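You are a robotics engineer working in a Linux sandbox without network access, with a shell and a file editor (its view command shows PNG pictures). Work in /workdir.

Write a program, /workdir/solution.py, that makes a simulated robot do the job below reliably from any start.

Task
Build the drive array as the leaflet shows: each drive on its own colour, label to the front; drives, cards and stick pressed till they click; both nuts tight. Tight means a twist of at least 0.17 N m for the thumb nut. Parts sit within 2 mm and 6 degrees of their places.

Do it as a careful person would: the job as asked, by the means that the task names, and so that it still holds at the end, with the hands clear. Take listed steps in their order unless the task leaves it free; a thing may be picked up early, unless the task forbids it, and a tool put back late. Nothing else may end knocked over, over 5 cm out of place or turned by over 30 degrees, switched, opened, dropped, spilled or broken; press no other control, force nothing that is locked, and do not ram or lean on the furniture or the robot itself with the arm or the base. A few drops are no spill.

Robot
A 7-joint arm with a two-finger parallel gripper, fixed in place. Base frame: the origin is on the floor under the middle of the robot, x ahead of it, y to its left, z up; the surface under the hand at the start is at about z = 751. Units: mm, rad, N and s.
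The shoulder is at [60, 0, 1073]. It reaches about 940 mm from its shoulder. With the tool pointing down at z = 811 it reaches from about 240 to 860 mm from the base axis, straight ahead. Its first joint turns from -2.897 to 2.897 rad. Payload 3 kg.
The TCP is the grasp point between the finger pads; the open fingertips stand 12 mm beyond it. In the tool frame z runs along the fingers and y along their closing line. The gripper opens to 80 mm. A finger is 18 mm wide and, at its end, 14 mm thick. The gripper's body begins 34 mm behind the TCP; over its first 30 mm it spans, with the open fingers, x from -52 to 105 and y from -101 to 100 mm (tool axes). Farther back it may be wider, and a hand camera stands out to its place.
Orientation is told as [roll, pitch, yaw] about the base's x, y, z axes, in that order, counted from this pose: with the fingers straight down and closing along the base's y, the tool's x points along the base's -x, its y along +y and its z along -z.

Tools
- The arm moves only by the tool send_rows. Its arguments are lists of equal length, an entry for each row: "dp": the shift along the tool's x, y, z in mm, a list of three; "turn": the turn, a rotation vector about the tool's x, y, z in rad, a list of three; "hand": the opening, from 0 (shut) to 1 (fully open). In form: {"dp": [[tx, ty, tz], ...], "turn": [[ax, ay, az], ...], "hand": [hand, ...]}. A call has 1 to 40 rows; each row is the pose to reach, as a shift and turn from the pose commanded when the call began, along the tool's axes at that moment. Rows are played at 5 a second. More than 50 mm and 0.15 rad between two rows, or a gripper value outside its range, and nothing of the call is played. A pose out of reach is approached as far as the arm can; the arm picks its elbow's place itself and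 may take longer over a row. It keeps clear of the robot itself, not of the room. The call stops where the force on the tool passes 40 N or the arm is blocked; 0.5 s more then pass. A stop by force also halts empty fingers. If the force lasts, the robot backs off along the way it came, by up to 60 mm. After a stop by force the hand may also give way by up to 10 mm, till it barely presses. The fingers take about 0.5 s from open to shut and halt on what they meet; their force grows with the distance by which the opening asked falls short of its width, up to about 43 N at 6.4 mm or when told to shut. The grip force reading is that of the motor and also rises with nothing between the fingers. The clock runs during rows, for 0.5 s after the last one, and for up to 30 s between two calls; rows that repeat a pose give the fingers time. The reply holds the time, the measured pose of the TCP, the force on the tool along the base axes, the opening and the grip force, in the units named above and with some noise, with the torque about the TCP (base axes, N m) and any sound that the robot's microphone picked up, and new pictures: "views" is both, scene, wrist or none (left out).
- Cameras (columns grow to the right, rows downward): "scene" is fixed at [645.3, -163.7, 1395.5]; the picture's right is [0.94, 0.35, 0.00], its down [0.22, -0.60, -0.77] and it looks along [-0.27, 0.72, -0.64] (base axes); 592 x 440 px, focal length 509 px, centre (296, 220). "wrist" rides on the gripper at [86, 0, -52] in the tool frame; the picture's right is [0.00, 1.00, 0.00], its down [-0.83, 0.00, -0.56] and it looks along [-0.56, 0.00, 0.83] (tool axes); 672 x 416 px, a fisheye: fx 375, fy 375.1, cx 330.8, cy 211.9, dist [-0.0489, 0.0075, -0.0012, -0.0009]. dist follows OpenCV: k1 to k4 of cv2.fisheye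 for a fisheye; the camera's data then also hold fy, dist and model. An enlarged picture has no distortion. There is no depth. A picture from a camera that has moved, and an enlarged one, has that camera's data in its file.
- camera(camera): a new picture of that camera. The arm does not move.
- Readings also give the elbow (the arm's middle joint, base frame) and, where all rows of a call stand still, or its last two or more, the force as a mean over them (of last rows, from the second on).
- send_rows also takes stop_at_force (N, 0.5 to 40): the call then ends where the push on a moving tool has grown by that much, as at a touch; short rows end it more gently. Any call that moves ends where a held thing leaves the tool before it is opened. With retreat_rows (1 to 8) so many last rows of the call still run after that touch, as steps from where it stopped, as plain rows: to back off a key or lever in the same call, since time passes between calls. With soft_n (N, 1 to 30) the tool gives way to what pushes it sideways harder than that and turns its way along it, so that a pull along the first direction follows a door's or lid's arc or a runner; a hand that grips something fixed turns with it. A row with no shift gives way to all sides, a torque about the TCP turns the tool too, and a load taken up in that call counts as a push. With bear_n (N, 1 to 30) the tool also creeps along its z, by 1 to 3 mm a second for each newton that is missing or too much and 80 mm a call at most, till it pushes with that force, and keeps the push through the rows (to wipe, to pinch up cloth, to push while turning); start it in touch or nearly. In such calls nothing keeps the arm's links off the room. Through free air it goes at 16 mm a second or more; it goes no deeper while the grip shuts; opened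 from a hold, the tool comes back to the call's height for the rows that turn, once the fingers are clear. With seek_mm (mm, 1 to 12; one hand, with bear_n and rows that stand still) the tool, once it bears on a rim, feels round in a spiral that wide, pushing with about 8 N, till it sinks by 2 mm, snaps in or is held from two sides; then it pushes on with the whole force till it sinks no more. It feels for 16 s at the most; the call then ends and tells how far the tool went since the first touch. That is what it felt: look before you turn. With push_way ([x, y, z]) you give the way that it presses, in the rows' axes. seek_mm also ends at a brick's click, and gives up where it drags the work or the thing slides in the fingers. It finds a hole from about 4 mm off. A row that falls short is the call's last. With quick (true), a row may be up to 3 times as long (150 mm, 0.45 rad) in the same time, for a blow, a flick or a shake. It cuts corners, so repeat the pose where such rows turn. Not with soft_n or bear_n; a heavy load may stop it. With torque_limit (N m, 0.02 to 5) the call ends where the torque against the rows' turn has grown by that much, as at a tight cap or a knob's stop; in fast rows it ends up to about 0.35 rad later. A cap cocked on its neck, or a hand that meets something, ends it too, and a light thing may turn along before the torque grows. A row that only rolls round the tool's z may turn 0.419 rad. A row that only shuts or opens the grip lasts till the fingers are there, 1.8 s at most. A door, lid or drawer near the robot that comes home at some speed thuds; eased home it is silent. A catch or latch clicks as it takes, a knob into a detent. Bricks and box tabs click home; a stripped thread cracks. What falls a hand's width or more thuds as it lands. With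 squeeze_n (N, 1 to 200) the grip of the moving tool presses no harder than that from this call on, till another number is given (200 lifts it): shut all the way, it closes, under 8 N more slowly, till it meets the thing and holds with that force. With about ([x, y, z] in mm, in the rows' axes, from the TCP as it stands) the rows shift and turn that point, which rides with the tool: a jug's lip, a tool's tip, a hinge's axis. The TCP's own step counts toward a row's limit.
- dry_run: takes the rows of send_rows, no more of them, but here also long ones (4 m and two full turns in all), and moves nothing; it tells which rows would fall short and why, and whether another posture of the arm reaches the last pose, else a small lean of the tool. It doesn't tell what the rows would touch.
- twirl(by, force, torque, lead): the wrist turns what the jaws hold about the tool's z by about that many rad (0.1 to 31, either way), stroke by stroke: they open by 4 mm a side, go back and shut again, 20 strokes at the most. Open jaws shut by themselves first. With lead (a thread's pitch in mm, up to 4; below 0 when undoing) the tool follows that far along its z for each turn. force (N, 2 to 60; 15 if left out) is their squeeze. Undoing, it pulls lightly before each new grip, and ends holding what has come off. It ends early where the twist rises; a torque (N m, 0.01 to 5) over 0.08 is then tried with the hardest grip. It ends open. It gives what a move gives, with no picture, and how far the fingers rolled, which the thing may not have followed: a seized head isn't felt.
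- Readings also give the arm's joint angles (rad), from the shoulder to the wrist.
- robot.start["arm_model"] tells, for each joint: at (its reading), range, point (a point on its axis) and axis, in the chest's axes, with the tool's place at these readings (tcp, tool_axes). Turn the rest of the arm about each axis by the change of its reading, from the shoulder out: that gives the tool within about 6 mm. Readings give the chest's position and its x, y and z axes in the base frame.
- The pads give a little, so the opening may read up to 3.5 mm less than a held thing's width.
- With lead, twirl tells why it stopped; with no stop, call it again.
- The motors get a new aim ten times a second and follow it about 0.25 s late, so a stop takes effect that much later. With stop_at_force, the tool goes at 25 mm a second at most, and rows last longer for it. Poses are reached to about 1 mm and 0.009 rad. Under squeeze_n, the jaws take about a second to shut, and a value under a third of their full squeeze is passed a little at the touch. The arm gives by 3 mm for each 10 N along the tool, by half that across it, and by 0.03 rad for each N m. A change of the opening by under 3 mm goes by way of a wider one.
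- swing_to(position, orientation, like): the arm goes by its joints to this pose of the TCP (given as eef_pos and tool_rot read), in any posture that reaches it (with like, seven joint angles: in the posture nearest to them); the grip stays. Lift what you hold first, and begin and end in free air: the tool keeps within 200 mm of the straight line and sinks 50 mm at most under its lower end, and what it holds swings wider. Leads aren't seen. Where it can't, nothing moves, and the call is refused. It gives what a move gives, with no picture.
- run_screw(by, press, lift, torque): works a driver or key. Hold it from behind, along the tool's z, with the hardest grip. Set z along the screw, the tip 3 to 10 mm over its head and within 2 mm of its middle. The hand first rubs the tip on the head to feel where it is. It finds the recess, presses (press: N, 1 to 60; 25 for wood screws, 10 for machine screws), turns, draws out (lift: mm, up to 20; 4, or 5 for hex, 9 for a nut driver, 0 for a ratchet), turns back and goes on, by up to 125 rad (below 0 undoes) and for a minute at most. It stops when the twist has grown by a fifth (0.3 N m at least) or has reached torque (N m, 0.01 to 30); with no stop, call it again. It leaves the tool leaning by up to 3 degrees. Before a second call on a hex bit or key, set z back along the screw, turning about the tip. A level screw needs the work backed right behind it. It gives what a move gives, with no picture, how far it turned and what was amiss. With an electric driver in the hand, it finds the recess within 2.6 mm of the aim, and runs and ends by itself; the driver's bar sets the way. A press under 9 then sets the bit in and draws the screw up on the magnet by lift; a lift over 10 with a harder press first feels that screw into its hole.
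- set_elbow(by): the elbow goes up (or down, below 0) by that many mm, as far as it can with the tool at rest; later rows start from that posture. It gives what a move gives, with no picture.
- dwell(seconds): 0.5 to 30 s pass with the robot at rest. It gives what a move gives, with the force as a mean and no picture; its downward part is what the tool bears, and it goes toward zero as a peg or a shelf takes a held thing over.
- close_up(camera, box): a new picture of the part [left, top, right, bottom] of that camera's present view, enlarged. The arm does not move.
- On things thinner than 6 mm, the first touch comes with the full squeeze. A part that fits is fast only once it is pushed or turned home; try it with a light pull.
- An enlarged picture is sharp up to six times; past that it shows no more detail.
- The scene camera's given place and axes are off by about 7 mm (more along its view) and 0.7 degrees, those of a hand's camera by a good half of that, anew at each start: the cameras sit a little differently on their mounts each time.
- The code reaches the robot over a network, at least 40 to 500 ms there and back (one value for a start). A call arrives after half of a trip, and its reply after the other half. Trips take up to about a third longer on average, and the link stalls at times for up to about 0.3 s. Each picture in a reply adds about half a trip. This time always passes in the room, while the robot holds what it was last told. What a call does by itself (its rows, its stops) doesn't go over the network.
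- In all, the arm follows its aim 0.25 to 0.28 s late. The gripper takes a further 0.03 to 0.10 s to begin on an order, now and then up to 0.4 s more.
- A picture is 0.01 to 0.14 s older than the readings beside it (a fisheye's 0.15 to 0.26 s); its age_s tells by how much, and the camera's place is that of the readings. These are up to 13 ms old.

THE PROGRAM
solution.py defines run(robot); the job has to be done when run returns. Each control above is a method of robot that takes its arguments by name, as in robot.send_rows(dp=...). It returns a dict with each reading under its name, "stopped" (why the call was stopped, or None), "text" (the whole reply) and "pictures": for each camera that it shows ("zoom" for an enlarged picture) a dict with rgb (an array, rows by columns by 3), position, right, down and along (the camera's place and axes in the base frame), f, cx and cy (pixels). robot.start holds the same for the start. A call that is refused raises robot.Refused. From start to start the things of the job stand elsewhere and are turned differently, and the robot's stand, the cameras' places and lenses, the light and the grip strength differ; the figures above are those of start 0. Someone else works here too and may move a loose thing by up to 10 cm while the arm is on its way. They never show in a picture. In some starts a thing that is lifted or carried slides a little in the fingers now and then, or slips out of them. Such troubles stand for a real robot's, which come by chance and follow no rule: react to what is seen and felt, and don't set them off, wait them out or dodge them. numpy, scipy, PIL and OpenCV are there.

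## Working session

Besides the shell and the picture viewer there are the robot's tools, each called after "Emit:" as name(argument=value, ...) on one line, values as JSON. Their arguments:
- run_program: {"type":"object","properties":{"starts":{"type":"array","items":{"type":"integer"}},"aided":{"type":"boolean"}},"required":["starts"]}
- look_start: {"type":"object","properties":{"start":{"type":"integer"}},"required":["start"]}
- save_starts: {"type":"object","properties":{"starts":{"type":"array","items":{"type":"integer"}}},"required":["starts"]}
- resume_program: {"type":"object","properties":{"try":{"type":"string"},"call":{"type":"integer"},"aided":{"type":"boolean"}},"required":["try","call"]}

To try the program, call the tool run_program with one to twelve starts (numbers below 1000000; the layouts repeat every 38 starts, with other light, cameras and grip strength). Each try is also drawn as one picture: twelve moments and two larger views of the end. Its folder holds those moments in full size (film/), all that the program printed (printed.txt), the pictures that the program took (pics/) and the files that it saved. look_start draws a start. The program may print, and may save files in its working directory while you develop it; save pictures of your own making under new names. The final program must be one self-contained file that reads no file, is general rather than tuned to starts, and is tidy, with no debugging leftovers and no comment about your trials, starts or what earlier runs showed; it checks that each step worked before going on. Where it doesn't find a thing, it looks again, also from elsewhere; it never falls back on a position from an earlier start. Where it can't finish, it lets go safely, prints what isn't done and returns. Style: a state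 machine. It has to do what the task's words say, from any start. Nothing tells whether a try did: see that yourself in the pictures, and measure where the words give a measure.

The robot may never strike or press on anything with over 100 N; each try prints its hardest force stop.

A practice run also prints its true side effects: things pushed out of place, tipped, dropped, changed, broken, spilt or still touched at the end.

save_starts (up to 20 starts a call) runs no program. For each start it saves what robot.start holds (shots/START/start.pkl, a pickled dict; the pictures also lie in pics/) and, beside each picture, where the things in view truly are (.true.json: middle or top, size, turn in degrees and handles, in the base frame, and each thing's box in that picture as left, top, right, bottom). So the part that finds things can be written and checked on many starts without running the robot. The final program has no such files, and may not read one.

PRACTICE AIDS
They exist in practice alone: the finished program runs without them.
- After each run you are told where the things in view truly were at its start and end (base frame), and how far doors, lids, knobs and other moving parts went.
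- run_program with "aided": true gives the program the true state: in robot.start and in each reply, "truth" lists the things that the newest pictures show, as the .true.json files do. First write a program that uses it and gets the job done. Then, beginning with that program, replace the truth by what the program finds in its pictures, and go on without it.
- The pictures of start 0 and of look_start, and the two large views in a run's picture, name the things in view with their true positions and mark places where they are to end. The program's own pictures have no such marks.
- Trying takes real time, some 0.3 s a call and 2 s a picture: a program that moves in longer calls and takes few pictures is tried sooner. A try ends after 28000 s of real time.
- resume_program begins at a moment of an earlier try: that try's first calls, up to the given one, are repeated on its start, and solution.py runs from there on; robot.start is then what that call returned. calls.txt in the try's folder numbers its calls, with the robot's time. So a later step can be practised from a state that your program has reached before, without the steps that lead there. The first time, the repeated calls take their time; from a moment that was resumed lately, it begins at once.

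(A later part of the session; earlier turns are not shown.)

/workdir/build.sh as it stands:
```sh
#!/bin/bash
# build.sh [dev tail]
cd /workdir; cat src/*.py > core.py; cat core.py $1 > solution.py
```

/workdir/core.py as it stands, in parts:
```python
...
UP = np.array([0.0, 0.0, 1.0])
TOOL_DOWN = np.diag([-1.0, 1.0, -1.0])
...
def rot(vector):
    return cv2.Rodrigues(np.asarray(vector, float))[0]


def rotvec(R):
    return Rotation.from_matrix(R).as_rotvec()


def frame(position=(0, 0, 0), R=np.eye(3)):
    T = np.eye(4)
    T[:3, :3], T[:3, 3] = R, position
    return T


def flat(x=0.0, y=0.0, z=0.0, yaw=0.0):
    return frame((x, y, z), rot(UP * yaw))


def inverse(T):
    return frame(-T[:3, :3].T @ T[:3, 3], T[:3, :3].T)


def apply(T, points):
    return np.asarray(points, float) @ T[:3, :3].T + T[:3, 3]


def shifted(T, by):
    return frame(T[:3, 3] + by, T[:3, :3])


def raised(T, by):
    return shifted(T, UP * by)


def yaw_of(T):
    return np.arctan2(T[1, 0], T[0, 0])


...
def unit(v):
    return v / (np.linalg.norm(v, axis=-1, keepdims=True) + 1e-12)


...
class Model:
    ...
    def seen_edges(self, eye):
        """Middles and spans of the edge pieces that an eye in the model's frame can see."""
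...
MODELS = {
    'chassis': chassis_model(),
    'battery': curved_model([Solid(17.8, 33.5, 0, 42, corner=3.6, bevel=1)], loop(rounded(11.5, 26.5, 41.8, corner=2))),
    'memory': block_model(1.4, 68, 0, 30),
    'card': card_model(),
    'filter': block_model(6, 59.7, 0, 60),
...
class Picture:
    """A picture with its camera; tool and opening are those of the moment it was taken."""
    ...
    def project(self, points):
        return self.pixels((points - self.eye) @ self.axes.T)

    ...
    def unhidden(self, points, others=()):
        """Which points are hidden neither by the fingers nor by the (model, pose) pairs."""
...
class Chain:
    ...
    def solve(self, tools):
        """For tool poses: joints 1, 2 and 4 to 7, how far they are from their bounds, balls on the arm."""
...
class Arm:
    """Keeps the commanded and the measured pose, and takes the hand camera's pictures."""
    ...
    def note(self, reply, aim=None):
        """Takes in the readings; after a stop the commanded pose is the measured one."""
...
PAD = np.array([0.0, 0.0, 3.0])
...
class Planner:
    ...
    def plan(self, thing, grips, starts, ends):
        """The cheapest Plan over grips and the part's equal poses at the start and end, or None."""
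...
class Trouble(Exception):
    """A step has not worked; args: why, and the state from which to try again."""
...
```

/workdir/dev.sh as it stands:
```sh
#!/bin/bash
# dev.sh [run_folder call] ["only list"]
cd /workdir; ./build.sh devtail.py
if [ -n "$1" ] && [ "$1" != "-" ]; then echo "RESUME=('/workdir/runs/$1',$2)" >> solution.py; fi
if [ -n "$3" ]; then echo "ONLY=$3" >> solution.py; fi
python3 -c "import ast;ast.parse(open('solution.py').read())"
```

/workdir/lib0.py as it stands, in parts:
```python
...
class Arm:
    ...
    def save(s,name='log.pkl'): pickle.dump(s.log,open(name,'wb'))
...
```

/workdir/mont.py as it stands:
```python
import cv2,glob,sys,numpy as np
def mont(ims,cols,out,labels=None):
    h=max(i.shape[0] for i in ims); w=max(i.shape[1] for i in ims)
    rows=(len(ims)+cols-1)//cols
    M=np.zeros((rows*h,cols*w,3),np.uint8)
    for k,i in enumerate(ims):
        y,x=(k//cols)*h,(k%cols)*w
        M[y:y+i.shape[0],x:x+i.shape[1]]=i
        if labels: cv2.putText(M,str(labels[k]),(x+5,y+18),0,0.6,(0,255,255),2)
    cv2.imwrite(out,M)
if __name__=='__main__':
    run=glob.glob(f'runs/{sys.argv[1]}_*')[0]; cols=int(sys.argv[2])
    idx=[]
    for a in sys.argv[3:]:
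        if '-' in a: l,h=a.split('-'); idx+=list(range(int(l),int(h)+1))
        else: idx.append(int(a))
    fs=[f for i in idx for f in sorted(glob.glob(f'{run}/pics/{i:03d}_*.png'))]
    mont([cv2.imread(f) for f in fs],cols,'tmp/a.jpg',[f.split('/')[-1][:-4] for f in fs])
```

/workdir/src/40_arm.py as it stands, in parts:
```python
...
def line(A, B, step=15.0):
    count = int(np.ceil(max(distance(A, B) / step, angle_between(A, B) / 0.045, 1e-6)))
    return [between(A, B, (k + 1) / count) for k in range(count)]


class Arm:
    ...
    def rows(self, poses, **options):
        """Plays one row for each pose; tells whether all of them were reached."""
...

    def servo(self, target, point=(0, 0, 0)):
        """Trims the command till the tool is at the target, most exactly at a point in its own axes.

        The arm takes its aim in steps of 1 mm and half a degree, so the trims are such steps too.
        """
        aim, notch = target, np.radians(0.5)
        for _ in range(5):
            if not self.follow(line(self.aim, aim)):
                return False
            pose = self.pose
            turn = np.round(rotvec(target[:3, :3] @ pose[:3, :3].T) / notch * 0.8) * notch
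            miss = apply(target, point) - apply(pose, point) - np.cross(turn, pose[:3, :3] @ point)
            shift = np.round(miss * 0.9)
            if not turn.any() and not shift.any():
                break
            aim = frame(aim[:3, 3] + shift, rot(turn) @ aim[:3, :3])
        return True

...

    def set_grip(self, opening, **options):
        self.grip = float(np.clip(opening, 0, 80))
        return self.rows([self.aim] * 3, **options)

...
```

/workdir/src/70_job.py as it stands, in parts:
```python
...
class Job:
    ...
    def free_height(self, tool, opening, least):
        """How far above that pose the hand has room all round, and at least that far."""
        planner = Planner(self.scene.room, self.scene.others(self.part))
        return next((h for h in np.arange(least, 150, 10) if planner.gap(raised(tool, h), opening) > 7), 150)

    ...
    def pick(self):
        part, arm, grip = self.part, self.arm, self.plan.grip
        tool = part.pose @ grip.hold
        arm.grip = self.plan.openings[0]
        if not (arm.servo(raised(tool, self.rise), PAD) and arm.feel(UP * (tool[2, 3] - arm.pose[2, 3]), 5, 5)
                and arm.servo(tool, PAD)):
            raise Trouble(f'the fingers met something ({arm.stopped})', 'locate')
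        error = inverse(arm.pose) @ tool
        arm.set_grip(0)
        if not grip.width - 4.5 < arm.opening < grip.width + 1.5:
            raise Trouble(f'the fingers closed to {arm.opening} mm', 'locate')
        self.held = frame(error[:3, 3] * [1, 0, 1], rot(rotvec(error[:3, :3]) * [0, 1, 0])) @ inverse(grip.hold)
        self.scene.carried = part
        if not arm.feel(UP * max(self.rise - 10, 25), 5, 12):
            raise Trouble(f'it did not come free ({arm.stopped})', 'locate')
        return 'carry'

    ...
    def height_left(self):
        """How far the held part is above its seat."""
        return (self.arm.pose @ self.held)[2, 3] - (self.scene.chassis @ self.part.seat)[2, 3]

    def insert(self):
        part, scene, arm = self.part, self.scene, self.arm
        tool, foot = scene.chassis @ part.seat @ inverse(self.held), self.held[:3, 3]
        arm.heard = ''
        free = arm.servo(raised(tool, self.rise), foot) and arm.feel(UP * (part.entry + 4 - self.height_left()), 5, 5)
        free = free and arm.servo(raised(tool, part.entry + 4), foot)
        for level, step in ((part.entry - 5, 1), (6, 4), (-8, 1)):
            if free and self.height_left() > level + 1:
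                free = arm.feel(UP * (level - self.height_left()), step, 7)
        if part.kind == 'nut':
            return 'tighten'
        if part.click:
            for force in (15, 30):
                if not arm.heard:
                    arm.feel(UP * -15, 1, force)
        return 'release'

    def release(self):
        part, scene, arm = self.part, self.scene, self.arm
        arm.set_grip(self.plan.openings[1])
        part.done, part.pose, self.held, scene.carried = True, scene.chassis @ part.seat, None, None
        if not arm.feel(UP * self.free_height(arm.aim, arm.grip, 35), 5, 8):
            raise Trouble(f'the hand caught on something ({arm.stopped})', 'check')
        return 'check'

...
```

Emit:
resume_program(try="015_start9", call=94)

```text
start 9: the program ran to its end; ended at 194 s after 14 calls; force stops 0; side effects: arr card is still touched; picture: runs/016_start9/film.png
truly, at the start (base frame, mm): array chassis middle [400.0, 394.0, 826.0], turned 141.0 degrees; guide comb middle [-30.0, 569.0, 782.0], turned 91.0 degrees; long sleeve middle [84.0, 686.0, 780.0], turned 134.0 degrees; guide comb middle [221.0, 704.0, 782.0], turned 28.0 degrees; long sleeve middle [272.0, 636.0, 780.0], turned 127.0 degrees; top plate middle [84.0, 404.0, 762.0], turned 44.0 degrees; black fan middle [390.0, 199.0, 782.0], turned -101.0 degrees; white dust filter middle [614.0, 206.0, 788.0], turned -42.0 degrees; purple cache battery middle [296.0, 327.0, 773.0], turned -99.0 degrees; red array drive middle [181.0, 569.0, 813.0], turned -52.0 degrees; yellow array drive middle [134.0, 532.0, 813.0], turned -52.0 degrees; green array drive middle [204.0, 588.0, 813.0], turned -52.0 degrees; blue array drive middle [157.0,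 550.0, 813.0], turned -52.0 degrees; thumb nut middle [85.0, 600.0, 762.0], turned -157.0 degrees; thumb nut middle [249.0, 263.0, 762.0], turned 25.0 degrees; red controller card middle [529.0, 249.0, 790.0], turned -42.0 degrees
truly, at the end (base frame, mm): array chassis middle [400.0, 394.0, 826.0], turned 141.0 degrees; guide comb middle [-30.0, 569.0, 782.0], turned 91.0 degrees; long sleeve middle [84.0, 686.0, 780.0], turned 134.0 degrees; guide comb middle [221.0, 704.0, 782.0], turned 28.0 degrees; long sleeve middle [272.0, 636.0, 780.0], turned 127.0 degrees; top plate middle [84.0, 404.0, 762.0], turned 44.0 degrees; black fan middle [390.0, 199.0, 782.0], turned -101.0 degrees; white dust filter middle [615.0, 205.0, 790.0], turned -42.0 degrees; purple cache battery middle [507.0, 354.0, 787.0], turned -39.0 degrees; red array drive middle [181.0, 569.0, 813.0], turned -52.0 degrees; yellow array drive middle [134.0, 532.0, 813.0], turned -52.0 degrees; green array drive middle [204.0, 588.0, 813.0], turned -52.0 degrees; blue array drive middle [157.0, 550.0, 813.0], turned -52.0 degrees; thumb nut middle [85.0, 600.0, 762.0], turned -157.0 degrees; thumb nut middle [249.0, 263.0, 762.0], turned 25.0 degrees; red controller card middle [527.0, 250.0, 805.0], turned -42.0 degrees
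start [-0.58 35.92 59.6 ] [ 0.4  -2.69  0.21] F [-0.23  0.03 -0.12] Q [ 0.01 -0.01  0.01] 13.9 
[[ 0.   -1.    0.05]
 [-1.   -0.   -0.01]
 [ 0.01 -0.05 -1.  ]]
close [-0.47 35.21 59.3 ] [ 0.52 -2.81  0.21] F [ 0.65 -0.41  0.  ] Q [-0.04 -0.05 -0.03] 1.0 
up [-0.38 35.56 61.7 ] [ 0.4  -2.69  0.21] F [ 0.32 -0.16 -1.71] Q [0.08 0.03 0.02] 1.0 
up [-0.31 35.63 63.1 ] [ 0.29 -2.69  0.21] F [ 0.3  -0.06 -1.83] Q [0.07 0.01 0.02] 1.0 
up [-0.69 35.15 65.3 ] [ 0.29 -2.64  0.21] F [ 0.2  -0.09 -1.85] Q [0.05 0.03 0.01] 1.0 
up [-0.76 35.08 66.8 ] [ 0.29 -2.64  0.21] F [ 0.18 -0.07 -2.1 ] Q [ 0.04  0.06 -0.02] 1.0 
up [-0.89 35.37 68.9 ] [ 0.29 -2.64  0.21] F [ 0.3   0.22 -2.04] Q [0.1  0.09 0.04] 1.0 
up [-0.75 35.36 71.1 ] [ 0.29 -2.64  0.21] F [-0.1   0.03 -2.16] Q [0.07 0.05 0.01] 1.0 
up [-1.56 34.77 73.3 ] [ 0.29 -2.64  0.21] F [ 0.18 -0.13 -2.18] Q [0.06 0.1  0.02] 1.0 
up [-1.57 34.48 74.9 ] [ 0.29 -2.64  0.21] F [-0.33 -0.   -1.92] Q [0.07 0.09 0.01] 1.0
```

```bash
cd /workdir && cat > probe1.py <<'EOF'

np.set_printoptions(precision=2, suppress=True, linewidth=220)
def run(robot):
    C=flat(531,247,757.9,np.radians(-42.2)); Ci=inverse(C)
    def show(tag,r):
        T=Ci@frame(r['eef_pos'], Rotation.from_euler('xyz', r['tool_rot']).as_matrix() @ TOOL_DOWN)
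        print(tag,T[:3,3],np.degrees(np.arcsin([T[2,0],T[2,1],T[0,0]])),'F',Ci[:3,:3]@r.get('mean force',r['contact_force']),'Q',Ci[:3,:3]@r['wrist_torque'],r['opening'],(r['stopped'] or '')[:18]); return T
    def mv(d,n,hand,turn=[0,0,0],**k):
        return robot.send_rows(dp=[list(np.array(d)*(i+1)/n) for i in range(n)]+[list(map(float,d))]*5,turn=[turn]*(n+5),hand=[hand]*(n+5),**k)
    T=show('start',robot.start)
    G=frame([2.0,T[1,3],T[2,3]],np.array([[0,-1,0],[-1,0,0],[0,0,-1.]])); D=inverse(T)@G
    show('upright',mv(D[:3,3],1,13.6/80,rotvec(D[:3,:3]).tolist()))
    show('close',mv([0,0,0.],1,0))
    for i in range(7):
        show('up',mv([0,0,-2.],1,0))
    robot.camera(camera='wrist')
EOF
./build.sh probe1.py
```

```text
(no output)
```

Emit:
resume_program(try="015_start9", call=94)

```text
start 9: the program ran to its end; ended at 193 s after 10 calls; force stops 0; side effects: arr card is still touched; picture: runs/017_start9/film.png
truly, at the start (base frame, mm): array chassis middle [400.0, 394.0, 826.0], turned 141.0 degrees; guide comb middle [-30.0, 569.0, 782.0], turned 91.0 degrees; long sleeve middle [84.0, 686.0, 780.0], turned 134.0 degrees; guide comb middle [221.0, 704.0, 782.0], turned 28.0 degrees; long sleeve middle [272.0, 636.0, 780.0], turned 127.0 degrees; top plate middle [84.0, 404.0, 762.0], turned 44.0 degrees; black fan middle [390.0, 199.0, 782.0], turned -101.0 degrees; white dust filter middle [614.0, 206.0, 788.0], turned -42.0 degrees; purple cache battery middle [296.0, 327.0, 773.0], turned -99.0 degrees; red array drive middle [181.0, 569.0, 813.0], turned -52.0 degrees; yellow array drive middle [134.0, 532.0, 813.0], turned -52.0 degrees; green array drive middle [204.0, 588.0, 813.0], turned -52.0 degrees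; blue array drive middle [157.0, 550.0, 813.0], turned -52.0 degrees; thumb nut middle [85.0, 600.0, 762.0], turned -157.0 degrees; thumb nut middle [249.0, 263.0, 762.0], turned 25.0 degrees; red controller card middle [529.0, 249.0, 790.0], turned -42.0 degrees
truly, at the end (base frame, mm): array chassis middle [400.0, 394.0, 826.0], turned 141.0 degrees; guide comb middle [-30.0, 569.0, 782.0], turned 91.0 degrees; long sleeve middle [84.0, 686.0, 780.0], turned 134.0 degrees; guide comb middle [221.0, 704.0, 782.0], turned 28.0 degrees; long sleeve middle [272.0, 636.0, 780.0], turned 127.0 degrees; top plate middle [84.0, 404.0, 762.0], turned 44.0 degrees; black fan middle [390.0, 199.0, 782.0], turned -101.0 degrees; white dust filter middle [614.0, 206.0, 788.0], turned -42.0 degrees; purple cache battery middle [507.0, 354.0, 787.0], turned -39.0 degrees; red array drive middle [181.0, 569.0, 813.0], turned -52.0 degrees; yellow array drive middle [134.0, 532.0, 813.0], turned -52.0 degrees; green array drive middle [204.0, 588.0, 813.0], turned -52.0 degrees; blue array drive middle [157.0, 550.0, 813.0], turned -52.0 degrees; thumb nut middle [85.0, 600.0, 762.0], turned -157.0 degrees; thumb nut middle [249.0, 263.0, 762.0], turned 25.0 degrees; red controller card middle [529.0, 248.0, 805.0], turned -42.0 degrees
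start [-0.58 35.92 59.6 ] [ 0.4  -2.69  0.21] F [-0.23  0.03 -0.12] Q [ 0.01 -0.01  0.01] 13.9 
upright [ 2.3  35.43 59.4 ] [-0.17  0.    0.21] F [ 0.   -0.09 -0.16] Q [0.01 0.03 0.  ] 13.9 
close [ 2.37 35.35 59.3 ] [-0.17  0.    0.21] F [ 0.13 -0.08  0.08] Q [ 0.01 -0.02  0.04] 1.0 
up [ 2.44 35.42 61.1 ] [-0.17  0.    0.21] F [ 0.05 -0.04 -0.21] Q [-0.01  0.01 -0.02] 1.0 
up [ 2.51 35.35 62.9 ] [-0.17  0.    0.21] F [ 0.06 -0.22 -0.37] Q [-0.02 -0.02 -0.02] 1.0 
up [ 2.37 35.49 64.9 ] [-0.17  0.    0.21] F [ 0.16  0.13 -0.45] Q [ 0.02 -0.01 -0.02] 1.0 
up [ 2.57 35.13 67.  ] [-0.17  0.    0.21] F [-0.03  0.01 -0.55] Q [ 0.01 -0.   -0.01] 1.0 
up [ 2.36 35.21 69.9 ] [-0.17  0.    0.21] F [ 0.2  -0.12 -0.46] Q [ 0.03  0.06 -0.01] 1.0 
up [ 1.55 34.61 71.7 ] [-0.17  0.    0.21] F [ 0.02 -0.19 -0.11] Q [0. 0. 0.] 1.0 
up [ 1.98 34.59 74.  ] [-0.17  0.    0.21] F [-0.11 -0.18 -0.49] Q [0.02 0.01 0.  ] 1.0
```

```bash
cd /workdir
python3 - <<'EOF'
p='/workdir/src/40_arm.py'; s=open(p).read()
a=s.index("    def servo("); b=s.index("    def set_grip(")
s=s[:a]+'''    def trimmed(self, target, point):
        """The aim that brings the tool to the target, most exactly at a point in its own axes.

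        The arm takes its aim in steps of 1 mm and half a degree, so the trims are such steps too.
        """
        pose, notch = self.pose, np.radians(0.5)
        turn = rot(np.round(rotvec(target[:3, :3] @ pose[:3, :3].T) / notch * 0.85) * notch)
        miss = apply(target, point) - pose[:3, 3] - turn @ pose[:3, :3] @ point
        return frame(self.aim[:3, 3] + np.round(miss * [0.9, 0.9, 1]), turn @ self.aim[:3, :3])

    def feel(self, goal, step, force):
        """Moves to the goal in rows of the given length, till the push has grown by force."""
        start = self.aim
        if self.rows(line(start, goal, step), stop_at_force=force):
            return True
        if 'on the row' in self.stopped:
            way = unit((goal - start)[:3, 3])
            self.aim = shifted(start, way * (way @ (self.read - start)[:3, 3]))
        return False

    def lower(self, target, point, heights, force=5):
        """Comes down to these heights over the target, trimming on the way: a joint that
        turns back sticks, so trims at rest do not last."""
        return all(self.feel(self.trimmed(raised(target, h), point), 5, force) for h in heights)

'''+s[b:]
open(p,'w').write(s)
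p='/workdir/src/70_job.py'; s=open(p).read()
a=s.index("        tool = part.pose @ grip.hold\n"); b=s.index("        error = inverse(arm.pose) @ tool")
s=s[:a]+'''        pose = part.pose
        if part.lifted:
            across = unit((pose @ grip.hold)[:3, 1] * [1, 1, 0])
            pose = frame(pose[:3, 3], rot(across * (across @ np.cross(UP, pose[:3, 2]))) @ rot(UP * yaw_of(pose)))
        tool = pose @ grip.hold
        arm.set_grip(self.plan.openings[0])
        if not arm.lower(tool, PAD, (self.above + 14, self.above + 6, 8, 0)):
            raise Trouble(f'the fingers met something ({arm.stopped})', 'locate')
'''+s[b:]
s=s.replace("arm.feel(UP * max(self.rise - 10, 25), 5, 12)","arm.feel(raised(arm.aim, max(self.rise - 10, 25)), 5, 12)")
a=s.index("        free = arm.servo(raised(tool, self.rise), foot)"); b=s.index("        if part.kind == 'nut':\n            return 'tighten'")
s=s[:a]+'''        free = arm.lower(tool, foot, part.entry + np.array([13, 7, 2]))
        for level, step in ((part.entry - 5, 1), (6, 4), (-8, 1)):
            if free and self.height_left() > level + 1:
                free = arm.feel(raised(arm.aim, level - self.height_left()), step, 7)
'''+s[b:]
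s=s.replace("arm.feel(UP * -15, 1, force)","arm.feel(raised(arm.aim, -15), 1, force)")
s=s.replace("arm.feel(UP * self.free_height(arm.aim, arm.grip, 35), 5, 8)","arm.feel(raised(arm.aim, self.free_height(arm.aim, arm.grip, 35)), 5, 8)")
open(p,'w').write(s)
EOF
cp runs/013_start9/snap0.pkl tmp/snap0_9.pkl; ls runs/015_start9/snap*; ./dev.sh 015_start9 83
```

```text
runs/015_start9/snap0.pkl
runs/015_start9/snap30.pkl
runs/015_start9/snap57.pkl
runs/015_start9/snap83.pkl
```

Emit:
resume_program(try="015_start9", call=83)

```text
start 9: the program ran to its end; ended at 320 s after 94 calls; force stops 0; side effects: none; picture: runs/018_start9/film.png
truly, at the start (base frame, mm): array chassis middle [400.0, 394.0, 826.0], turned 141.0 degrees; guide comb middle [-30.0, 569.0, 782.0], turned 91.0 degrees; long sleeve middle [84.0, 686.0, 780.0], turned 134.0 degrees; guide comb middle [221.0, 704.0, 782.0], turned 28.0 degrees; long sleeve middle [272.0, 636.0, 780.0], turned 127.0 degrees; top plate middle [84.0, 404.0, 762.0], turned 44.0 degrees; black fan middle [390.0, 199.0, 782.0], turned -101.0 degrees; white dust filter middle [614.0, 206.0, 788.0], turned -42.0 degrees; purple cache battery middle [296.0, 327.0, 773.0], turned -99.0 degrees; red array drive middle [181.0, 569.0, 813.0], turned -52.0 degrees; yellow array drive middle [134.0, 532.0, 813.0], turned -52.0 degrees; green array drive middle [204.0, 588.0, 813.0], turned -52.0 degrees; blue array drive middle [157.0, 550.0, 813.0], turned -52.0 degrees; thumb nut middle [85.0, 600.0, 762.0], turned -157.0 degrees; thumb nut middle [249.0, 263.0, 762.0], turned 25.0 degrees; red controller card middle [529.0, 249.0, 790.0], turned -42.0 degrees
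truly, at the end (base frame, mm): array chassis middle [400.0, 394.0, 826.0], turned 141.0 degrees; guide comb middle [-30.0, 569.0, 782.0], turned 91.0 degrees; long sleeve middle [84.0, 686.0, 780.0], turned 134.0 degrees; guide comb middle [221.0, 704.0, 782.0], turned 28.0 degrees; long sleeve middle [272.0, 636.0, 780.0], turned 127.0 degrees; top plate middle [84.0, 404.0, 762.0], turned 44.0 degrees; black fan middle [330.0, 433.0, 796.0], turned -39.0 degrees; white dust filter middle [305.0, 454.0, 796.0], turned 141.0 degrees; purple cache battery middle [507.0, 354.0, 787.0], turned -39.0 degrees; red array drive middle [181.0, 569.0, 813.0], turned -52.0 degrees; yellow array drive middle [134.0, 532.0, 813.0], turned -52.0 degrees; green array drive middle [204.0, 588.0, 813.0], turned -52.0 degrees; blue array drive middle [157.0, 550.0, 813.0], turned -52.0 degrees; thumb nut middle [249.0, 263.0, 762.0], turned 25.0 degrees; red controller card middle [461.0, 344.0, 802.0], turned 140.0 degrees; teal memory module middle [468.0, 306.0, 781.0], turned -40.0 degrees
trouble first comb ('the arm was stopped on its way (out of reach, approached as far as the arm can)', 'recover')
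done 6 real 156s
```

```bash
cd /workdir && cat > lg.sh <<'EOF'
#!/bin/bash
# lg.sh run [from] [to]
sed -e "s/{'stop_at_force': \([0-9.]*\)}/<\1/" -e 's/send_ //' -e 's/np.float64(\(-\?[0-9]*\.[0-9][0-9]\)[0-9]*)/\1/g' -e 's/, / /g' -e 's/  */ /g' -e 's/\[ /[/g' -e 's/ \]/]/g' /workdir/runs/$1/log.txt | sed -n "${2:-1},${3:-\$}p" | cut -c1-${W:-230}
EOF
chmod +x lg.sh; ./lg.sh 018_start9
```

```text
#83 pic0 locate red controller card (50s)
 fit 0 card 1 q0.93 d [-1.08 1.14 0.03] r[0.38 -0.41 0.96] sd [0.49 0.12 0.32 0.29 0.4 0.89]
 fit 1 card 2 q1.00 d [1.89 0.04 0.71] r[-0.08 -1.19 0.07] sd [0.18 0.11 0.1 0.11 0.19 0.33]
 fit 2 card 1 q0.99 d [0.24 0.01 0.] r[0.03 -0.17 -0.03] sd [0.31 0.8 0.12 0.3 1.2 0.54]
 plan 0.6 w2 lean0 pad [0. 36. 57.] (13.6 7.6) [0.07 0.44]
#87 pic2 pick (58s)
 #89 3 <5 t169 F [-0.4 0.1 -0.1] Q [-0.02 0.02 0.02] o 13.9 
 #90 2 <5 t170 F [-0.8 0.2 0.0] Q [-0.02 -0.01 -0.02] o 13.9 
 #91 4 <5 t171 F [1.0 0.3 -0.8] Q [-0.02 0.05 0.03] o 13.9 
 #92 2 <5 t172 F [-0.2 1.1 -0.4] Q [-0.01 -0.02 -0.02] o 13.9 
 #94 7 <12 t176 F [-0.4 0.3 -0.1] Q [-0.03 0.02 0.0] o 0.8 
#94 pic2 carry (61s)
 #95 34 {} t184 F [0.25 0.39 -1.26] Q [-0.01 -0.02 0.02] o 0.8 rel [1.42 0.53 27.25] r[0.09 0.17 -0.48] 
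#95 pic2 align (65s)
 fit 3 card 1 q0.79 d [0.02 -1.51 6.55] r[-3.56 -0.06 -0.04] sd [0.73 0.46 0.92 0.17 0.24 0.16]
 fit 4 chassis 1 q0.99 d [-0.56 -0.36 0.] r[0. 0. 0.26] sd [0.04 0.08 0.15]
#97 pic4 insert (68s)
 #98 3 <5 t185 F [0.2 0.3 -1.1] Q [-0.04 0.0 0.01] o 0.8 rel [-0.32 0.61 20.75] r[-0.54 -0.12 0.02] 
 #99 2 <5 t186 F [-0.3 0.1 -0.3] Q [-0.02 0.0 -0.03] o 0.8 rel [0.8 0.58 14.31] r[-0.14 0.22 0.15] 
 #100 1 <5 t188 F [-0.1 -0.1 -0.4] Q [0.02 0.02 0.02] o 0.8 rel [-0.22 -0.1 12.01] r[-0.14 0.11 0.15] stopped in row 1: 
 #101 15 <15 t190 F [-1.0 0.7 0.6] Q [0.0 0.03 0.02] o 0.8 rel [-0.37 -0.09 11.91] r[-0.14 0.11 0.15] stopped in row 9: 
 #102 15 <30 t194 F [0.6 -0.1 2.1] Q [-0.03 -0.01 0.02] o 0.8 rel [-0.15 -1.88 11.49] r[-0.42 0.11 0.15] stopped in row 15:
#102 pic4 release (76s)
 #103 3 {} t195 F [-0.03 0.05 0.39] Q [-0.01 -0.02 0.02] o 7.9 rel [-0.03 -0.61 10.99] r[-0.42 0.11 0.15] 
 #104 7 <8 t197 F [-0.4 -0.9 0.1] Q [0.02 -0.01 -0.02] o 7.9 
#104 pic4 check (78s)
 fit 5 card 1 q0.70 d [-0.01 -0. 2.25] r[0. 0. 0.12] sd [3.76 0.22 0.39 0.17 0.59 0.37]
#106 pic5 locate dust filter (80s)
 fit 6 filter 1 q0.91 d [1.47 0.13 -0.06] r[0.62 -1.17 -0.57] sd [0.42 0.47 0.18 0.29 0.32 0.41]
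 fit 7 filter 2 q0.98 d [-0.69 -0.77 -0.08] r[-0.27 0.59 0.22] sd [0.13 0.1 0.14 0.07 0.15 0.2]
 fit 8 filter 1 q0.96 d [0.45 -0.08 -0.02] r[0. -0.45 0.25] sd [0.25 0.09 0.32 0.23 0.23 0.44]
 plan 0.0 w60 lean0 pad [0. 0. 51.] (71.7 65.7) 
#110 pic7 pick (87s)
 #112 3 <5 t216 F [0.2 0.7 -0.5] Q [0.01 -0.01 -0.03] o 71.7 
 #113 2 <5 t217 F [-0.7 -0.5 -0.4] Q [-0.01 0.0 0.03] o 71.7 
 #114 4 <5 t219 F [0.4 -0.2 0.4] Q [-0.03 -0.03 0.01] o 71.7 
 #115 2 <5 t220 F [0.1 0.4 0.3] Q [0.0 0.0 0.03] o 71.7 
 #117 7 <12 t223 F [0.5 1.0 0.2] Q [0.01 0.01 -0.01] o 59.6 
#117 pic7 carry (91s)
 #118 32 {} t230 F [0.19 0.19 -0.74] Q [0.03 -0.02 0.03] o 59.6 rel [-0.33 1.7 29.66] r[-0.21 0.03 0.19] 
#118 pic7 align (94s)
 fit 9 filter 1 q0.98 d [0.82 -0.06 -0.55] r[-0.12 -0.34 -0.] sd [0.33 0.21 0.2 0.15 0.15 0.22]
 fit 10 chassis 1 q1.00 d [0.66 0.62 0.] r[-0. -0. -0.17] sd [0.13 0.15 0.18]
#120 pic9 insert (97s)
 #121 2 <5 t232 F [-0.2 0.0 0.0] Q [-0.02 0.0 -0.01] o 59.6 rel [-1.17 -0.82 23.32] r[-0.04 0.03 -0.67] 
 #122 2 <5 t233 F [0.1 0.6 0.4] Q [0.01 0.0 -0.02] o 59.6 rel [0.24 -0.16 16.62] r[-0.05 0.03 -0.16] 
 #123 1 <5 t234 F [0.1 -0.4 0.3] Q [0.0 -0.03 0.03] o 59.6 rel [0.39 -0.17 12.02] r[-0.05 0.03 -0.16] 
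 #124 8 <7 t236 F [0.5 -0.6 1.3] Q [0.01 0.0 0.03] o 59.6 rel [-0.35 0.26 8.22] r[-0.05 0.03 -0.16] stopped in row 8: 
#124 pic9 release (100s)
 #125 3 {} t238 F [0.17 -0.05 -0.03] Q [0.01 -0.02 0.01] o 65.6 rel [-0.92 -0.47 8.32] r[-0.05 0.03 -0.16] 
 #126 7 <8 t240 F [-0.2 -0.4 0.9] Q [-0.02 0.03 0.0] o 65.6 
#126 pic9 check (102s)
 fit 11 filter 1 q0.99 d [-0.13 0.46 -0.97] r[-0.04 0.17 0.19] sd [0.68 0.26 0.11 0.21 0.27 0.46]
#128 pic10 locate orange stick (103s)
 fit 12 stick 1 q1.00 d [1.14 0.59 0.] r[0.13 -0.31 -0.58] sd [0.35 0.36 0.53 0.3 0.78 0.76]
 fit 13 stick 2 q0.89 d [-1.33 -0.24 -0.1] r[0.98 0.77 -1.2] sd [0.11 0.17 0.56 0.26 0.32 0.2]
 fit 14 stick 1 q1.00 d [-0.2 0.16 -0.03] r[0.57 0.3 -0.26] sd [0.11 0.33 0.92 0.29 0.75 0.2]
 plan 0.2 w18 lean0 pad [0. 0. 39.] (30.0 24.0) 
#132 pic12 pick (108s)
 #134 3 <5 t252 F [-1.2 0.6 1.7] Q [-0.01 -0.02 0.01] o 30.6 
 #135 2 <5 t254 F [0.0 -0.7 1.0] Q [0.03 -0.01 -0.01] o 30.6 
 #136 4 <5 t255 F [0.1 0.6 -0.6] Q [-0.01 -0.01 0.0] o 30.6 
 #137 2 <5 t256 F [-0.1 -0.4 -0.3] Q [-0.02 0.01 0.02] o 30.6 
 #139 7 <12 t260 F [1.2 -0.3 -0.2] Q [0.0 0.01 -0.01] o 17.3 
#139 pic12 carry (113s)
 #140 17 {} t264 F [0.0 0.33 -0.77] Q [-0.01 0.01 -0.03] o 17.3 rel [1.35 -0.77 29.86] r[0.07 -0.06 -0.26] 
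#140 pic12 align (118s)
 fit 15 stick 1 q1.00 d [-0.25 -3.43 -3.53] r[-1.08 0.18 0.02] sd [0.77 0.76 0.85 0.22 0.26 0.3]
 fit 16 chassis 1 q1.00 d [0.05 -0.22 -0.] r[0. 0. 0.2] sd [0.06 0.08 0.13]
#142 pic14 insert (120s)
 #143 1 <5 t265 F [0.0 -0.5 0.2] Q [-0.01 0.01 0.03] o 17.3 rel [0.27 -0.32 24.51] r[-0.26 0.24 0.07] 
 #144 2 <5 t266 F [0.1 0.4 -0.2] Q [0.02 -0.01 0.01] o 17.3 rel [0.41 0.46 18.39] r[0.08 -0.16 0.07] 
 #145 2 <5 t267 F [0.0 0.2 0.3] Q [0.02 0.01 -0.03] o 17.3 rel [-0.03 -0.47 13.59] r[0.02 -0.16 0.07] 
 #146 8 <7 t270 F [-0.1 2.6 1.2] Q [0.12 -0.01 -0.03] o 17.3 rel [-0.14 -0.34 7.2] r[-0.09 -0.28 0.01] 
 #147 1 <7 t270 F [0.9 2.8 2.0] Q [0.11 0.01 -0.02] o 17.3 rel [-0.12 -0.64 5.4] r[-0.09 -0.16 0.01] 
 #148 14 <7 t273 F [0.9 1.0 0.7] Q [0.06 -0.05 0.03] o 17.3 rel [0.07 -0.79 1.09] r[0.02 -0.16 0.01] stopped in row 9: 
 #149 15 <15 t276 F [-0.5 0.2 0.3] Q [0.05 0.07 -0.02] o 17.3 rel [-0.15 -1.01 -3.29] r[-0.21 -0.33 0.07] heard: snap | stopped in row 12: | 'snap'
#149 pic14 release (128s)
 #150 3 {} t278 F [-0.02 0.18 -0.05] Q [0.01 -0.04 -0.03] o 24.5 rel [-0.25 0.71 -3.01] r[0.19 -0.05 0.07] 
 #151 7 <8 t280 F [0.6 -0.4 -0.2] Q [0.01 -0.04 0.01] o 24.5 
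#151 pic14 check (129s)
 fit 17 stick 1 q0.74 d [0.16 0.04 -1.27] r[0.06 0.09 0.08] sd [1.11 0.14 0.38 0.38 0.5 0.33]
#153 pic15 locate fan (131s)
 fit 18 fan 1 q1.00 d [-0.12 0.91 -0.04] r[0.22 0.06 -0.51] sd [0.09 0.28 0.11 0.27 0.21 0.14]
 fit 19 fan 2 q0.98 d [-0.06 -0.24 0.14] r[-0.1 0.09 -0.06] sd [0.07 0.09 0.1 0.11 0.13 0.12]
 fit 20 fan 1 q1.00 d [-0.19 -0.08 -0.09] r[-0.02 0.11 -0.08] sd [0.18 0.09 0.23 0.19 0.18 0.2]
 plan 0.6 w60 lean7 pad [0. 0. 51.] (71.7 65.7) 
#157 pic17 pick (138s)
 #159 3 <5 t293 F [-0.4 -0.9 0.3] Q [-0.01 0.04 -0.02] o 71.6 
 #160 2 <5 t294 F [-0.1 0.0 -0.4] Q [0.0 0.01 -0.06] o 71.6 
 #161 4 <5 t296 F [0.2 -0.2 -0.1] Q [-0.01 0.0 0.02] o 71.6 
 #162 2 <5 t297 F [0.3 -0.5 0.6] Q [0.0 0.0 -0.01] o 71.6 
 #164 7 <12 t300 F [0.0 0.6 -0.3] Q [0.0 -0.01 -0.03] o 59.4 
#164 pic17 carry (142s)
 #165 19 {} t304 F [0.62 -0.14 -1.23] Q [-0.03 0.0 -0.02] o 59.4 rel [-0.18 0.49 30.8] r[-0.1 -0.13 -0.18] 
#165 pic17 align (145s)
 fit 21 fan 1 q0.96 d [-0.65 -0.34 -0.1] r[-0.06 0.08 0.01] sd [0.18 0.14 0.13 0.09 0.14 0.22]
 fit 22 chassis 1 q1.00 d [-0.36 0.03 0.] r[0. -0. 0.13] sd [0.09 0.09 0.19]
#167 pic19 insert (148s)
 #168 2 <5 t306 F [0.3 0.6 -0.2] Q [0.03 -0.01 -0.01] o 59.4 rel [-0.41 -0.64 23.3] r[-0.15 0.06 0.16] 
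 #169 2 <5 t307 F [0.4 0.4 0.4] Q [0.05 0.02 0.0] o 59.4 rel [0.33 0.36 17.1] r[-0.15 0.06 0.16] 
 #170 1 <5 t308 F [0.6 0.1 -1.6] Q [0.0 -0.02 -0.01] o 59.4 rel [0.6 0.09 11.7] r[-0.27 0.06 0.14] 
 #171 7 <7 t310 F [0.1 -0.6 -0.3] Q [0.03 0.02 0.05] o 59.4 rel [0.35 1.05 5.2] r[-0.27 0.06 0.14] 
 #172 14 <7 t313 F [-0.4 -0.4 1.5] Q [0.03 -0.01 0.0] o 59.4 rel [-0.1 0.14 -0.6] r[-0.15 0.06 0.16] stopped in row 10:
#172 pic19 release (152s)
 #173 3 {} t314 F [-0.03 -0.09 0.05] Q [0.01 -0.02 -0.01] o 65.7 rel [-0.17 0.22 -0.6] r[-0.15 0.06 0.16] 
 #174 7 <8 t316 F [-0.2 -0.4 0.0] Q [-0.02 0.01 -0.02] o 65.7 
#174 pic19 check (153s)
 fit 23 fan 1 q0.90 d [-0.07 0.3 -0.23] r[0.12 0.18 0.01] sd [0.44 0.23 0.13 0.2 0.24 0.31]
#176 pic20 locate first comb (154s)
 #177 15 {} t320 F [-0.7 0.0 -0.1] Q [0.02 0.0 -0.02] o 79.6 out of reach approached as far as the arm can: row 3 (row 3: joint 1 at its end (1 is at the shoulder); short by 24.0 mm and 0.035 rad)
 plan 2.2 w20 lean21 pad [2.3 42. 51.] (32.0 26.0) 
```

```bash
cd /workdir && cat dev.py | head -60; cat > showfit.py <<'EOF'
import sys,pickle
from core import *
from PIL import Image
def load(run,n):
    name,pics,p0,p1=pickle.load(open('runs/%s/fit%03d.pkl'%(run,n),'rb'))[:4]
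    out=[]
    for v in pics:
        p=Picture.__new__(Picture); vars(p).update(v); p.rgb=cv2.imdecode(v['jpg'],1); out.append(p)
    return name,out,p0,p1
def overlay(p,model,poses,size=448):
    im=np.uint8(255*(p.rgb/255.)**0.7).copy()
    for pose,col in zip(poses,[(0,255,255),(255,0,255),(255,255,0)]):
        pts,sp=model.seen_edges(apply(inverse(pose),p.eye))
        ok=p.unhidden(apply(pose,pts))
        for a,b in zip(p.project(apply(pose,pts-sp*.25))[ok],p.project(apply(pose,pts+sp*.25))[ok]):
            if np.abs(a).max()<5000 and np.abs(b).max()<5000: cv2.line(im,tuple(np.int32(a*16)),tuple(np.int32(b*16)),col,1,cv2.LINE_AA,4)
    s=size/max(im.shape[:2]); im=cv2.resize(im,None,fx=s,fy=s,interpolation=cv2.INTER_AREA)
    o=np.zeros((size,size,3),np.uint8); o[:im.shape[0],:im.shape[1]]=im; return o
if __name__=='__main__':
    ims=[]; args=sys.argv[2:]; size=448
    if args[-1].startswith('s'): size=int(args.pop()[1:])
    for a in args:
        name,pics,p0,p1=load(sys.argv[1],int(a))
        for p in pics: ims.append(overlay(p,MODELS[name],[p0,p1],size))
    w=min(len(ims),max(1,1350//size))
    while len(ims)%w: ims.append(ims[0]*0)
    Image.fromarray(np.vstack([np.hstack(ims[i:i+w]) for i in range(0,len(ims),w)])).save('tmp/v.png')
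EOF
python3 showfit.py 018_start9 3 15 s660
cat > probe1.py <<'EOF'

def run(robot):
    print(robot.start['text'][:700]); print(robot.start.keys())
    r=robot.send_rows(dp=[[0,0,0]],turn=[[0,0,0]],hand=[1]); print(r['text'])
EOF
./build.sh probe1.py
```

```text
import pickle,numpy as np,cv2,json,glob
from core import *
from mont import mont
np.set_printoptions(precision=2,suppress=True,linewidth=200)
def draw(pic,f,model=None,zoom=1.0):
    im=cv2.resize(pic.rgb[...,::-1],None,fx=zoom,fy=zoom,interpolation=cv2.INTER_CUBIC)
    for e in f.edges:
        if e.picture is not pic: continue
        u=(pic.project(apply(f.pose,e.points))+.5)*zoom-.5; r=e.misfit(f.pose)
        for p,n,t,m in zip(u,e.normal,e.trust,r):
            c=(0,255,0) if t>.3 and abs(m)<.36 else (0,0,255) if t>.3 else (255,0,255)
            d=n[::-1]*[1,-1]*2.5*zoom
            cv2.line(im,tuple(np.int32((p-d)*16)),tuple(np.int32((p+d)*16)),c,1,cv2.LINE_AA,4)
    return im
def load006():
    x=np.load('tmp/cal006.npy'); L=pickle.load(open('runs/006_start5/log.pkl','rb'))
    return [Picture(l['pic'],frame(l['p']+[.19,-.74,.33],l['R']),l['opening'],x[:6]) for l in L]
def revive(d):
    p=Picture.__new__(Picture); p.__dict__.update(d); return p
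def load_survey(folder):
    L=pickle.load(open(folder+'/log.pkl','rb'))
    for k in ('cal','survey'): L[k]=[revive(d) for d in L[k]]
    return L
def truth_of(start):
    T={}
    for cam in ('scene','wrist'):
        for t in json.load(open(f'shots/{start%38}/pics/000_{cam}.true.json'))['things']: T[t['name'],tuple(t['centre'])]=t
    return list(T.values())
```

View /workdir/tmp/v.png

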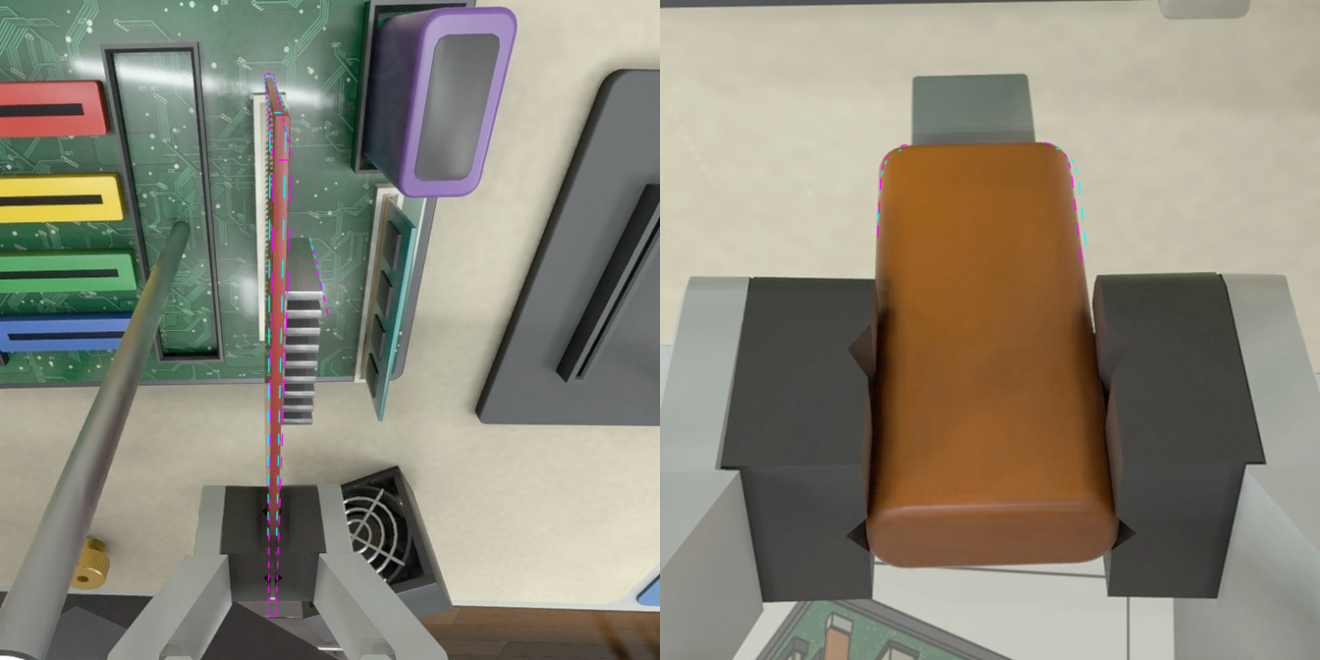

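Emit:
resume_program(try="018_start9", call=175)

```text
start 9: the program ran to its end; ended at 319 s after 1 calls; force stops 0; side effects: none; picture: runs/019_start9/film.png
truly, at the start (base frame, mm): array chassis middle [400.0, 394.0, 826.0], turned 141.0 degrees; guide comb middle [-30.0, 569.0, 782.0], turned 91.0 degrees; long sleeve middle [84.0, 686.0, 780.0], turned 134.0 degrees; guide comb middle [221.0, 704.0, 782.0], turned 28.0 degrees; long sleeve middle [272.0, 636.0, 780.0], turned 127.0 degrees; top plate middle [84.0, 404.0, 762.0], turned 44.0 degrees; black fan middle [390.0, 199.0, 782.0], turned -101.0 degrees; white dust filter middle [614.0, 206.0, 788.0], turned -42.0 degrees; purple cache battery middle [296.0, 327.0, 773.0], turned -99.0 degrees; red array drive middle [181.0, 569.0, 813.0], turned -52.0 degrees; yellow array drive middle [134.0, 532.0, 813.0], turned -52.0 degrees; green array drive middle [204.0, 588.0, 813.0], turned -52.0 degrees; blue array drive middle [157.0, 550.0, 813.0], turned -52.0 degrees; thumb nut middle [85.0, 600.0, 762.0], turned -157.0 degrees; thumb nut middle [249.0, 263.0, 762.0], turned 25.0 degrees; red controller card middle [529.0, 249.0, 790.0], turned -42.0 degrees
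truly, at the end (base frame, mm): array chassis middle [400.0, 394.0, 826.0], turned 141.0 degrees; guide comb middle [-30.0, 569.0, 782.0], turned 91.0 degrees; long sleeve middle [84.0, 686.0, 780.0], turned 134.0 degrees; guide comb middle [221.0, 704.0, 782.0], turned 28.0 degrees; long sleeve middle [272.0, 636.0, 780.0], turned 127.0 degrees; top plate middle [84.0, 404.0, 762.0], turned 44.0 degrees; black fan middle [330.0, 433.0, 796.0], turned -39.0 degrees; white dust filter middle [305.0, 454.0, 796.0], turned 141.0 degrees; purple cache battery middle [507.0, 354.0, 787.0], turned -39.0 degrees; red array drive middle [181.0, 569.0, 813.0], turned -52.0 degrees; yellow array drive middle [134.0, 532.0, 813.0], turned -52.0 degrees; green array drive middle [204.0, 588.0, 813.0], turned -52.0 degrees; blue array drive middle [157.0, 550.0, 813.0], turned -52.0 degrees; thumb nut middle [249.0, 263.0, 762.0], turned 25.0 degrees; red controller card middle [461.0, 344.0, 802.0], turned 140.0 degrees; teal memory module middle [468.0, 306.0, 781.0], turned -40.0 degrees
t: 317.9
eef_pos: [330.8, 432.0, 937.6]
tool_rot: [0.004, 0.119, 2.456]
contact_force: [0.4, -0.3, 0.3]
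mean force: [-0.21, -0.1, 0.61]
wrist_torque: [0.0, -0.02, 0.01]
opening: 79.8
grip_force: 0.0
joint angles: [2.784, -1.22, -1.504, 2.217, -1.314, 1.513, -0.602]
elbow: [363.7, -25.0, 1189.3]
joints allow a turn about the tool's z of: [2.967, -2.967]
chest position: [0.1, 0.1, 1072.8]
chest axes: [[1.0, 0.0, 0.0], [0.0, 1.0, 0.0], [0.0, 0.0, 1.0]]
dict_keys(['stopped', 'text', 't', 'eef_pos', 'tool_rot', 'contact_force', 'mean force', 'wrist_torque', 'opening', 'grip_force', 'joint angles', 'elbow', "joints allow a turn about the tool's z of", 'chest position', 'chest axes', 'pictures', 'arm_model'])
t: 318.8
eef_pos: [330.8, 432.1, 937.5]
tool_rot: [0.004, 0.119, 2.456]
contact_force: [-0.2, -0.1, 0.6]
mean force: [-0.03, -0.01, -0.01]
wrist_torque: [-0.04, -0.01, -0.02]
opening: 79.8
grip_force: 0.0
joint angles: [2.784, -1.22, -1.504, 2.217, -1.314, 1.513, -0.602]
elbow: [363.7, -25.0, 1189.3]
joints allow a turn about the tool's z of: [2.967, -2.967]
chest position: [0.1, 0.1, 1072.8]
chest axes: [[1.0, 0.0, 0.0], [0.0, 1.0, 0.0], [0.0, 0.0, 1.0]]
```

```bash
cd /workdir && cat > probe1.py <<'EOF'

import time
np.set_printoptions(precision=3, suppress=True, linewidth=220)
def run(robot):
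    arm=Arm(robot); t=[time.time(),robot.start['t']]
    def show(tag,r):
        arm.note(r); print(tag,r['eef_pos'],r['tool_rot'],r['joint angles'],'mine',arm.chain.solve(arm.read).joints,'real %.1f sim %.1f'%(time.time()-t[0],r['t']-t[1]),[l for l in r['text'].split('\n')[9:] if not l.startswith(('chest','joint','elbow'))]); t[:]=time.time(),r['t']
    show('elbow',robot.set_elbow(by=300))
    show('elbow',robot.set_elbow(by=300))
    for p,yaw,pitch in (((0,560,1000),1.0,0),((200,250,1000),2.5,0.2),((600,200,1000),-1.2,0),((200,250,1000),-0.6,0)):
        T=frame(p,Rotation.from_euler('xyz',[0,pitch,yaw]).as_matrix()@TOOL_DOWN); q=arm.chain.solve(T).joints
        show('swing',robot.swing_to(position=list(map(float,p)),orientation=[0,pitch,yaw],like=[q[0],q[1],0.,*q[2:]]))
        show('still',robot.send_rows(dp=[[0,0,0]]*2,turn=[[0,0,0]]*2,hand=[1,1]))
    P=Picture(robot.camera(camera='scene')['pictures']['scene']); c=P.project(np.array([400,394,800.]))
    for h in (50,100): robot.close_up(camera='scene',box=[int(c[0]-h),int(c[1]-h),int(c[0]+h),int(c[1]+h)]); print('pic %.1f'%(time.time()-t[0])); t[0]=time.time()
EOF
./build.sh probe1.py
```

```text
(no output)
```

Emit:
resume_program(try="018_start9", call=175)

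```text
start 9: the program crashed; ended at 318 s after 0 calls; force stops 0; side effects: none; picture: runs/020_start9/film.png
truly, at the start (base frame, mm): array chassis middle [400.0, 394.0, 826.0], turned 141.0 degrees; guide comb middle [-30.0, 569.0, 782.0], turned 91.0 degrees; long sleeve middle [84.0, 686.0, 780.0], turned 134.0 degrees; guide comb middle [221.0, 704.0, 782.0], turned 28.0 degrees; long sleeve middle [272.0, 636.0, 780.0], turned 127.0 degrees; top plate middle [84.0, 404.0, 762.0], turned 44.0 degrees; black fan middle [390.0, 199.0, 782.0], turned -101.0 degrees; white dust filter middle [614.0, 206.0, 788.0], turned -42.0 degrees; purple cache battery middle [296.0, 327.0, 773.0], turned -99.0 degrees; red array drive middle [181.0, 569.0, 813.0], turned -52.0 degrees; yellow array drive middle [134.0, 532.0, 813.0], turned -52.0 degrees; green array drive middle [204.0, 588.0, 813.0], turned -52.0 degrees; blue array drive middle [157.0, 550.0, 813.0], turned -52.0 degrees; thumb nut middle [85.0, 600.0, 762.0], turned -157.0 degrees; thumb nut middle [249.0, 263.0, 762.0], turned 25.0 degrees; red controller card middle [529.0, 249.0, 790.0], turned -42.0 degrees
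truly, at the end (base frame, mm): array chassis middle [400.0, 394.0, 826.0], turned 141.0 degrees; guide comb middle [-30.0, 569.0, 782.0], turned 91.0 degrees; long sleeve middle [84.0, 686.0, 780.0], turned 134.0 degrees; guide comb middle [221.0, 704.0, 782.0], turned 28.0 degrees; long sleeve middle [272.0, 636.0, 780.0], turned 127.0 degrees; top plate middle [84.0, 404.0, 762.0], turned 44.0 degrees; black fan middle [330.0, 433.0, 796.0], turned -39.0 degrees; white dust filter middle [305.0, 454.0, 796.0], turned 141.0 degrees; purple cache battery middle [507.0, 354.0, 787.0], turned -39.0 degrees; red array drive middle [181.0, 569.0, 813.0], turned -52.0 degrees; yellow array drive middle [134.0, 532.0, 813.0], turned -52.0 degrees; green array drive middle [204.0, 588.0, 813.0], turned -52.0 degrees; blue array drive middle [157.0, 550.0, 813.0], turned -52.0 degrees; thumb nut middle [249.0, 263.0, 762.0], turned 25.0 degrees; red controller card middle [461.0, 344.0, 802.0], turned 140.0 degrees; teal memory module middle [468.0, 306.0, 781.0], turned -40.0 degrees
Traceback (most recent call last):
  File "solution.py", line 1437, in run
    arm=Arm(robot); t=[time.time(),robot.start['t']]
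  File "solution.py", line 732, in __init__
    self.fisheye = robot.start['pictures']['wrist']
                   ~~~~~~~~~~~~~~~~~~~~~~~^^^^^^^^^
KeyError: 'wrist'
```

```bash
cd /workdir && sed -i "s/    arm=Arm(robot); t=/    robot.start['pictures']={'wrist':None}; arm=Arm(robot); t=/" probe1.py && ./build.sh probe1.py
```

```text
(no output)
```

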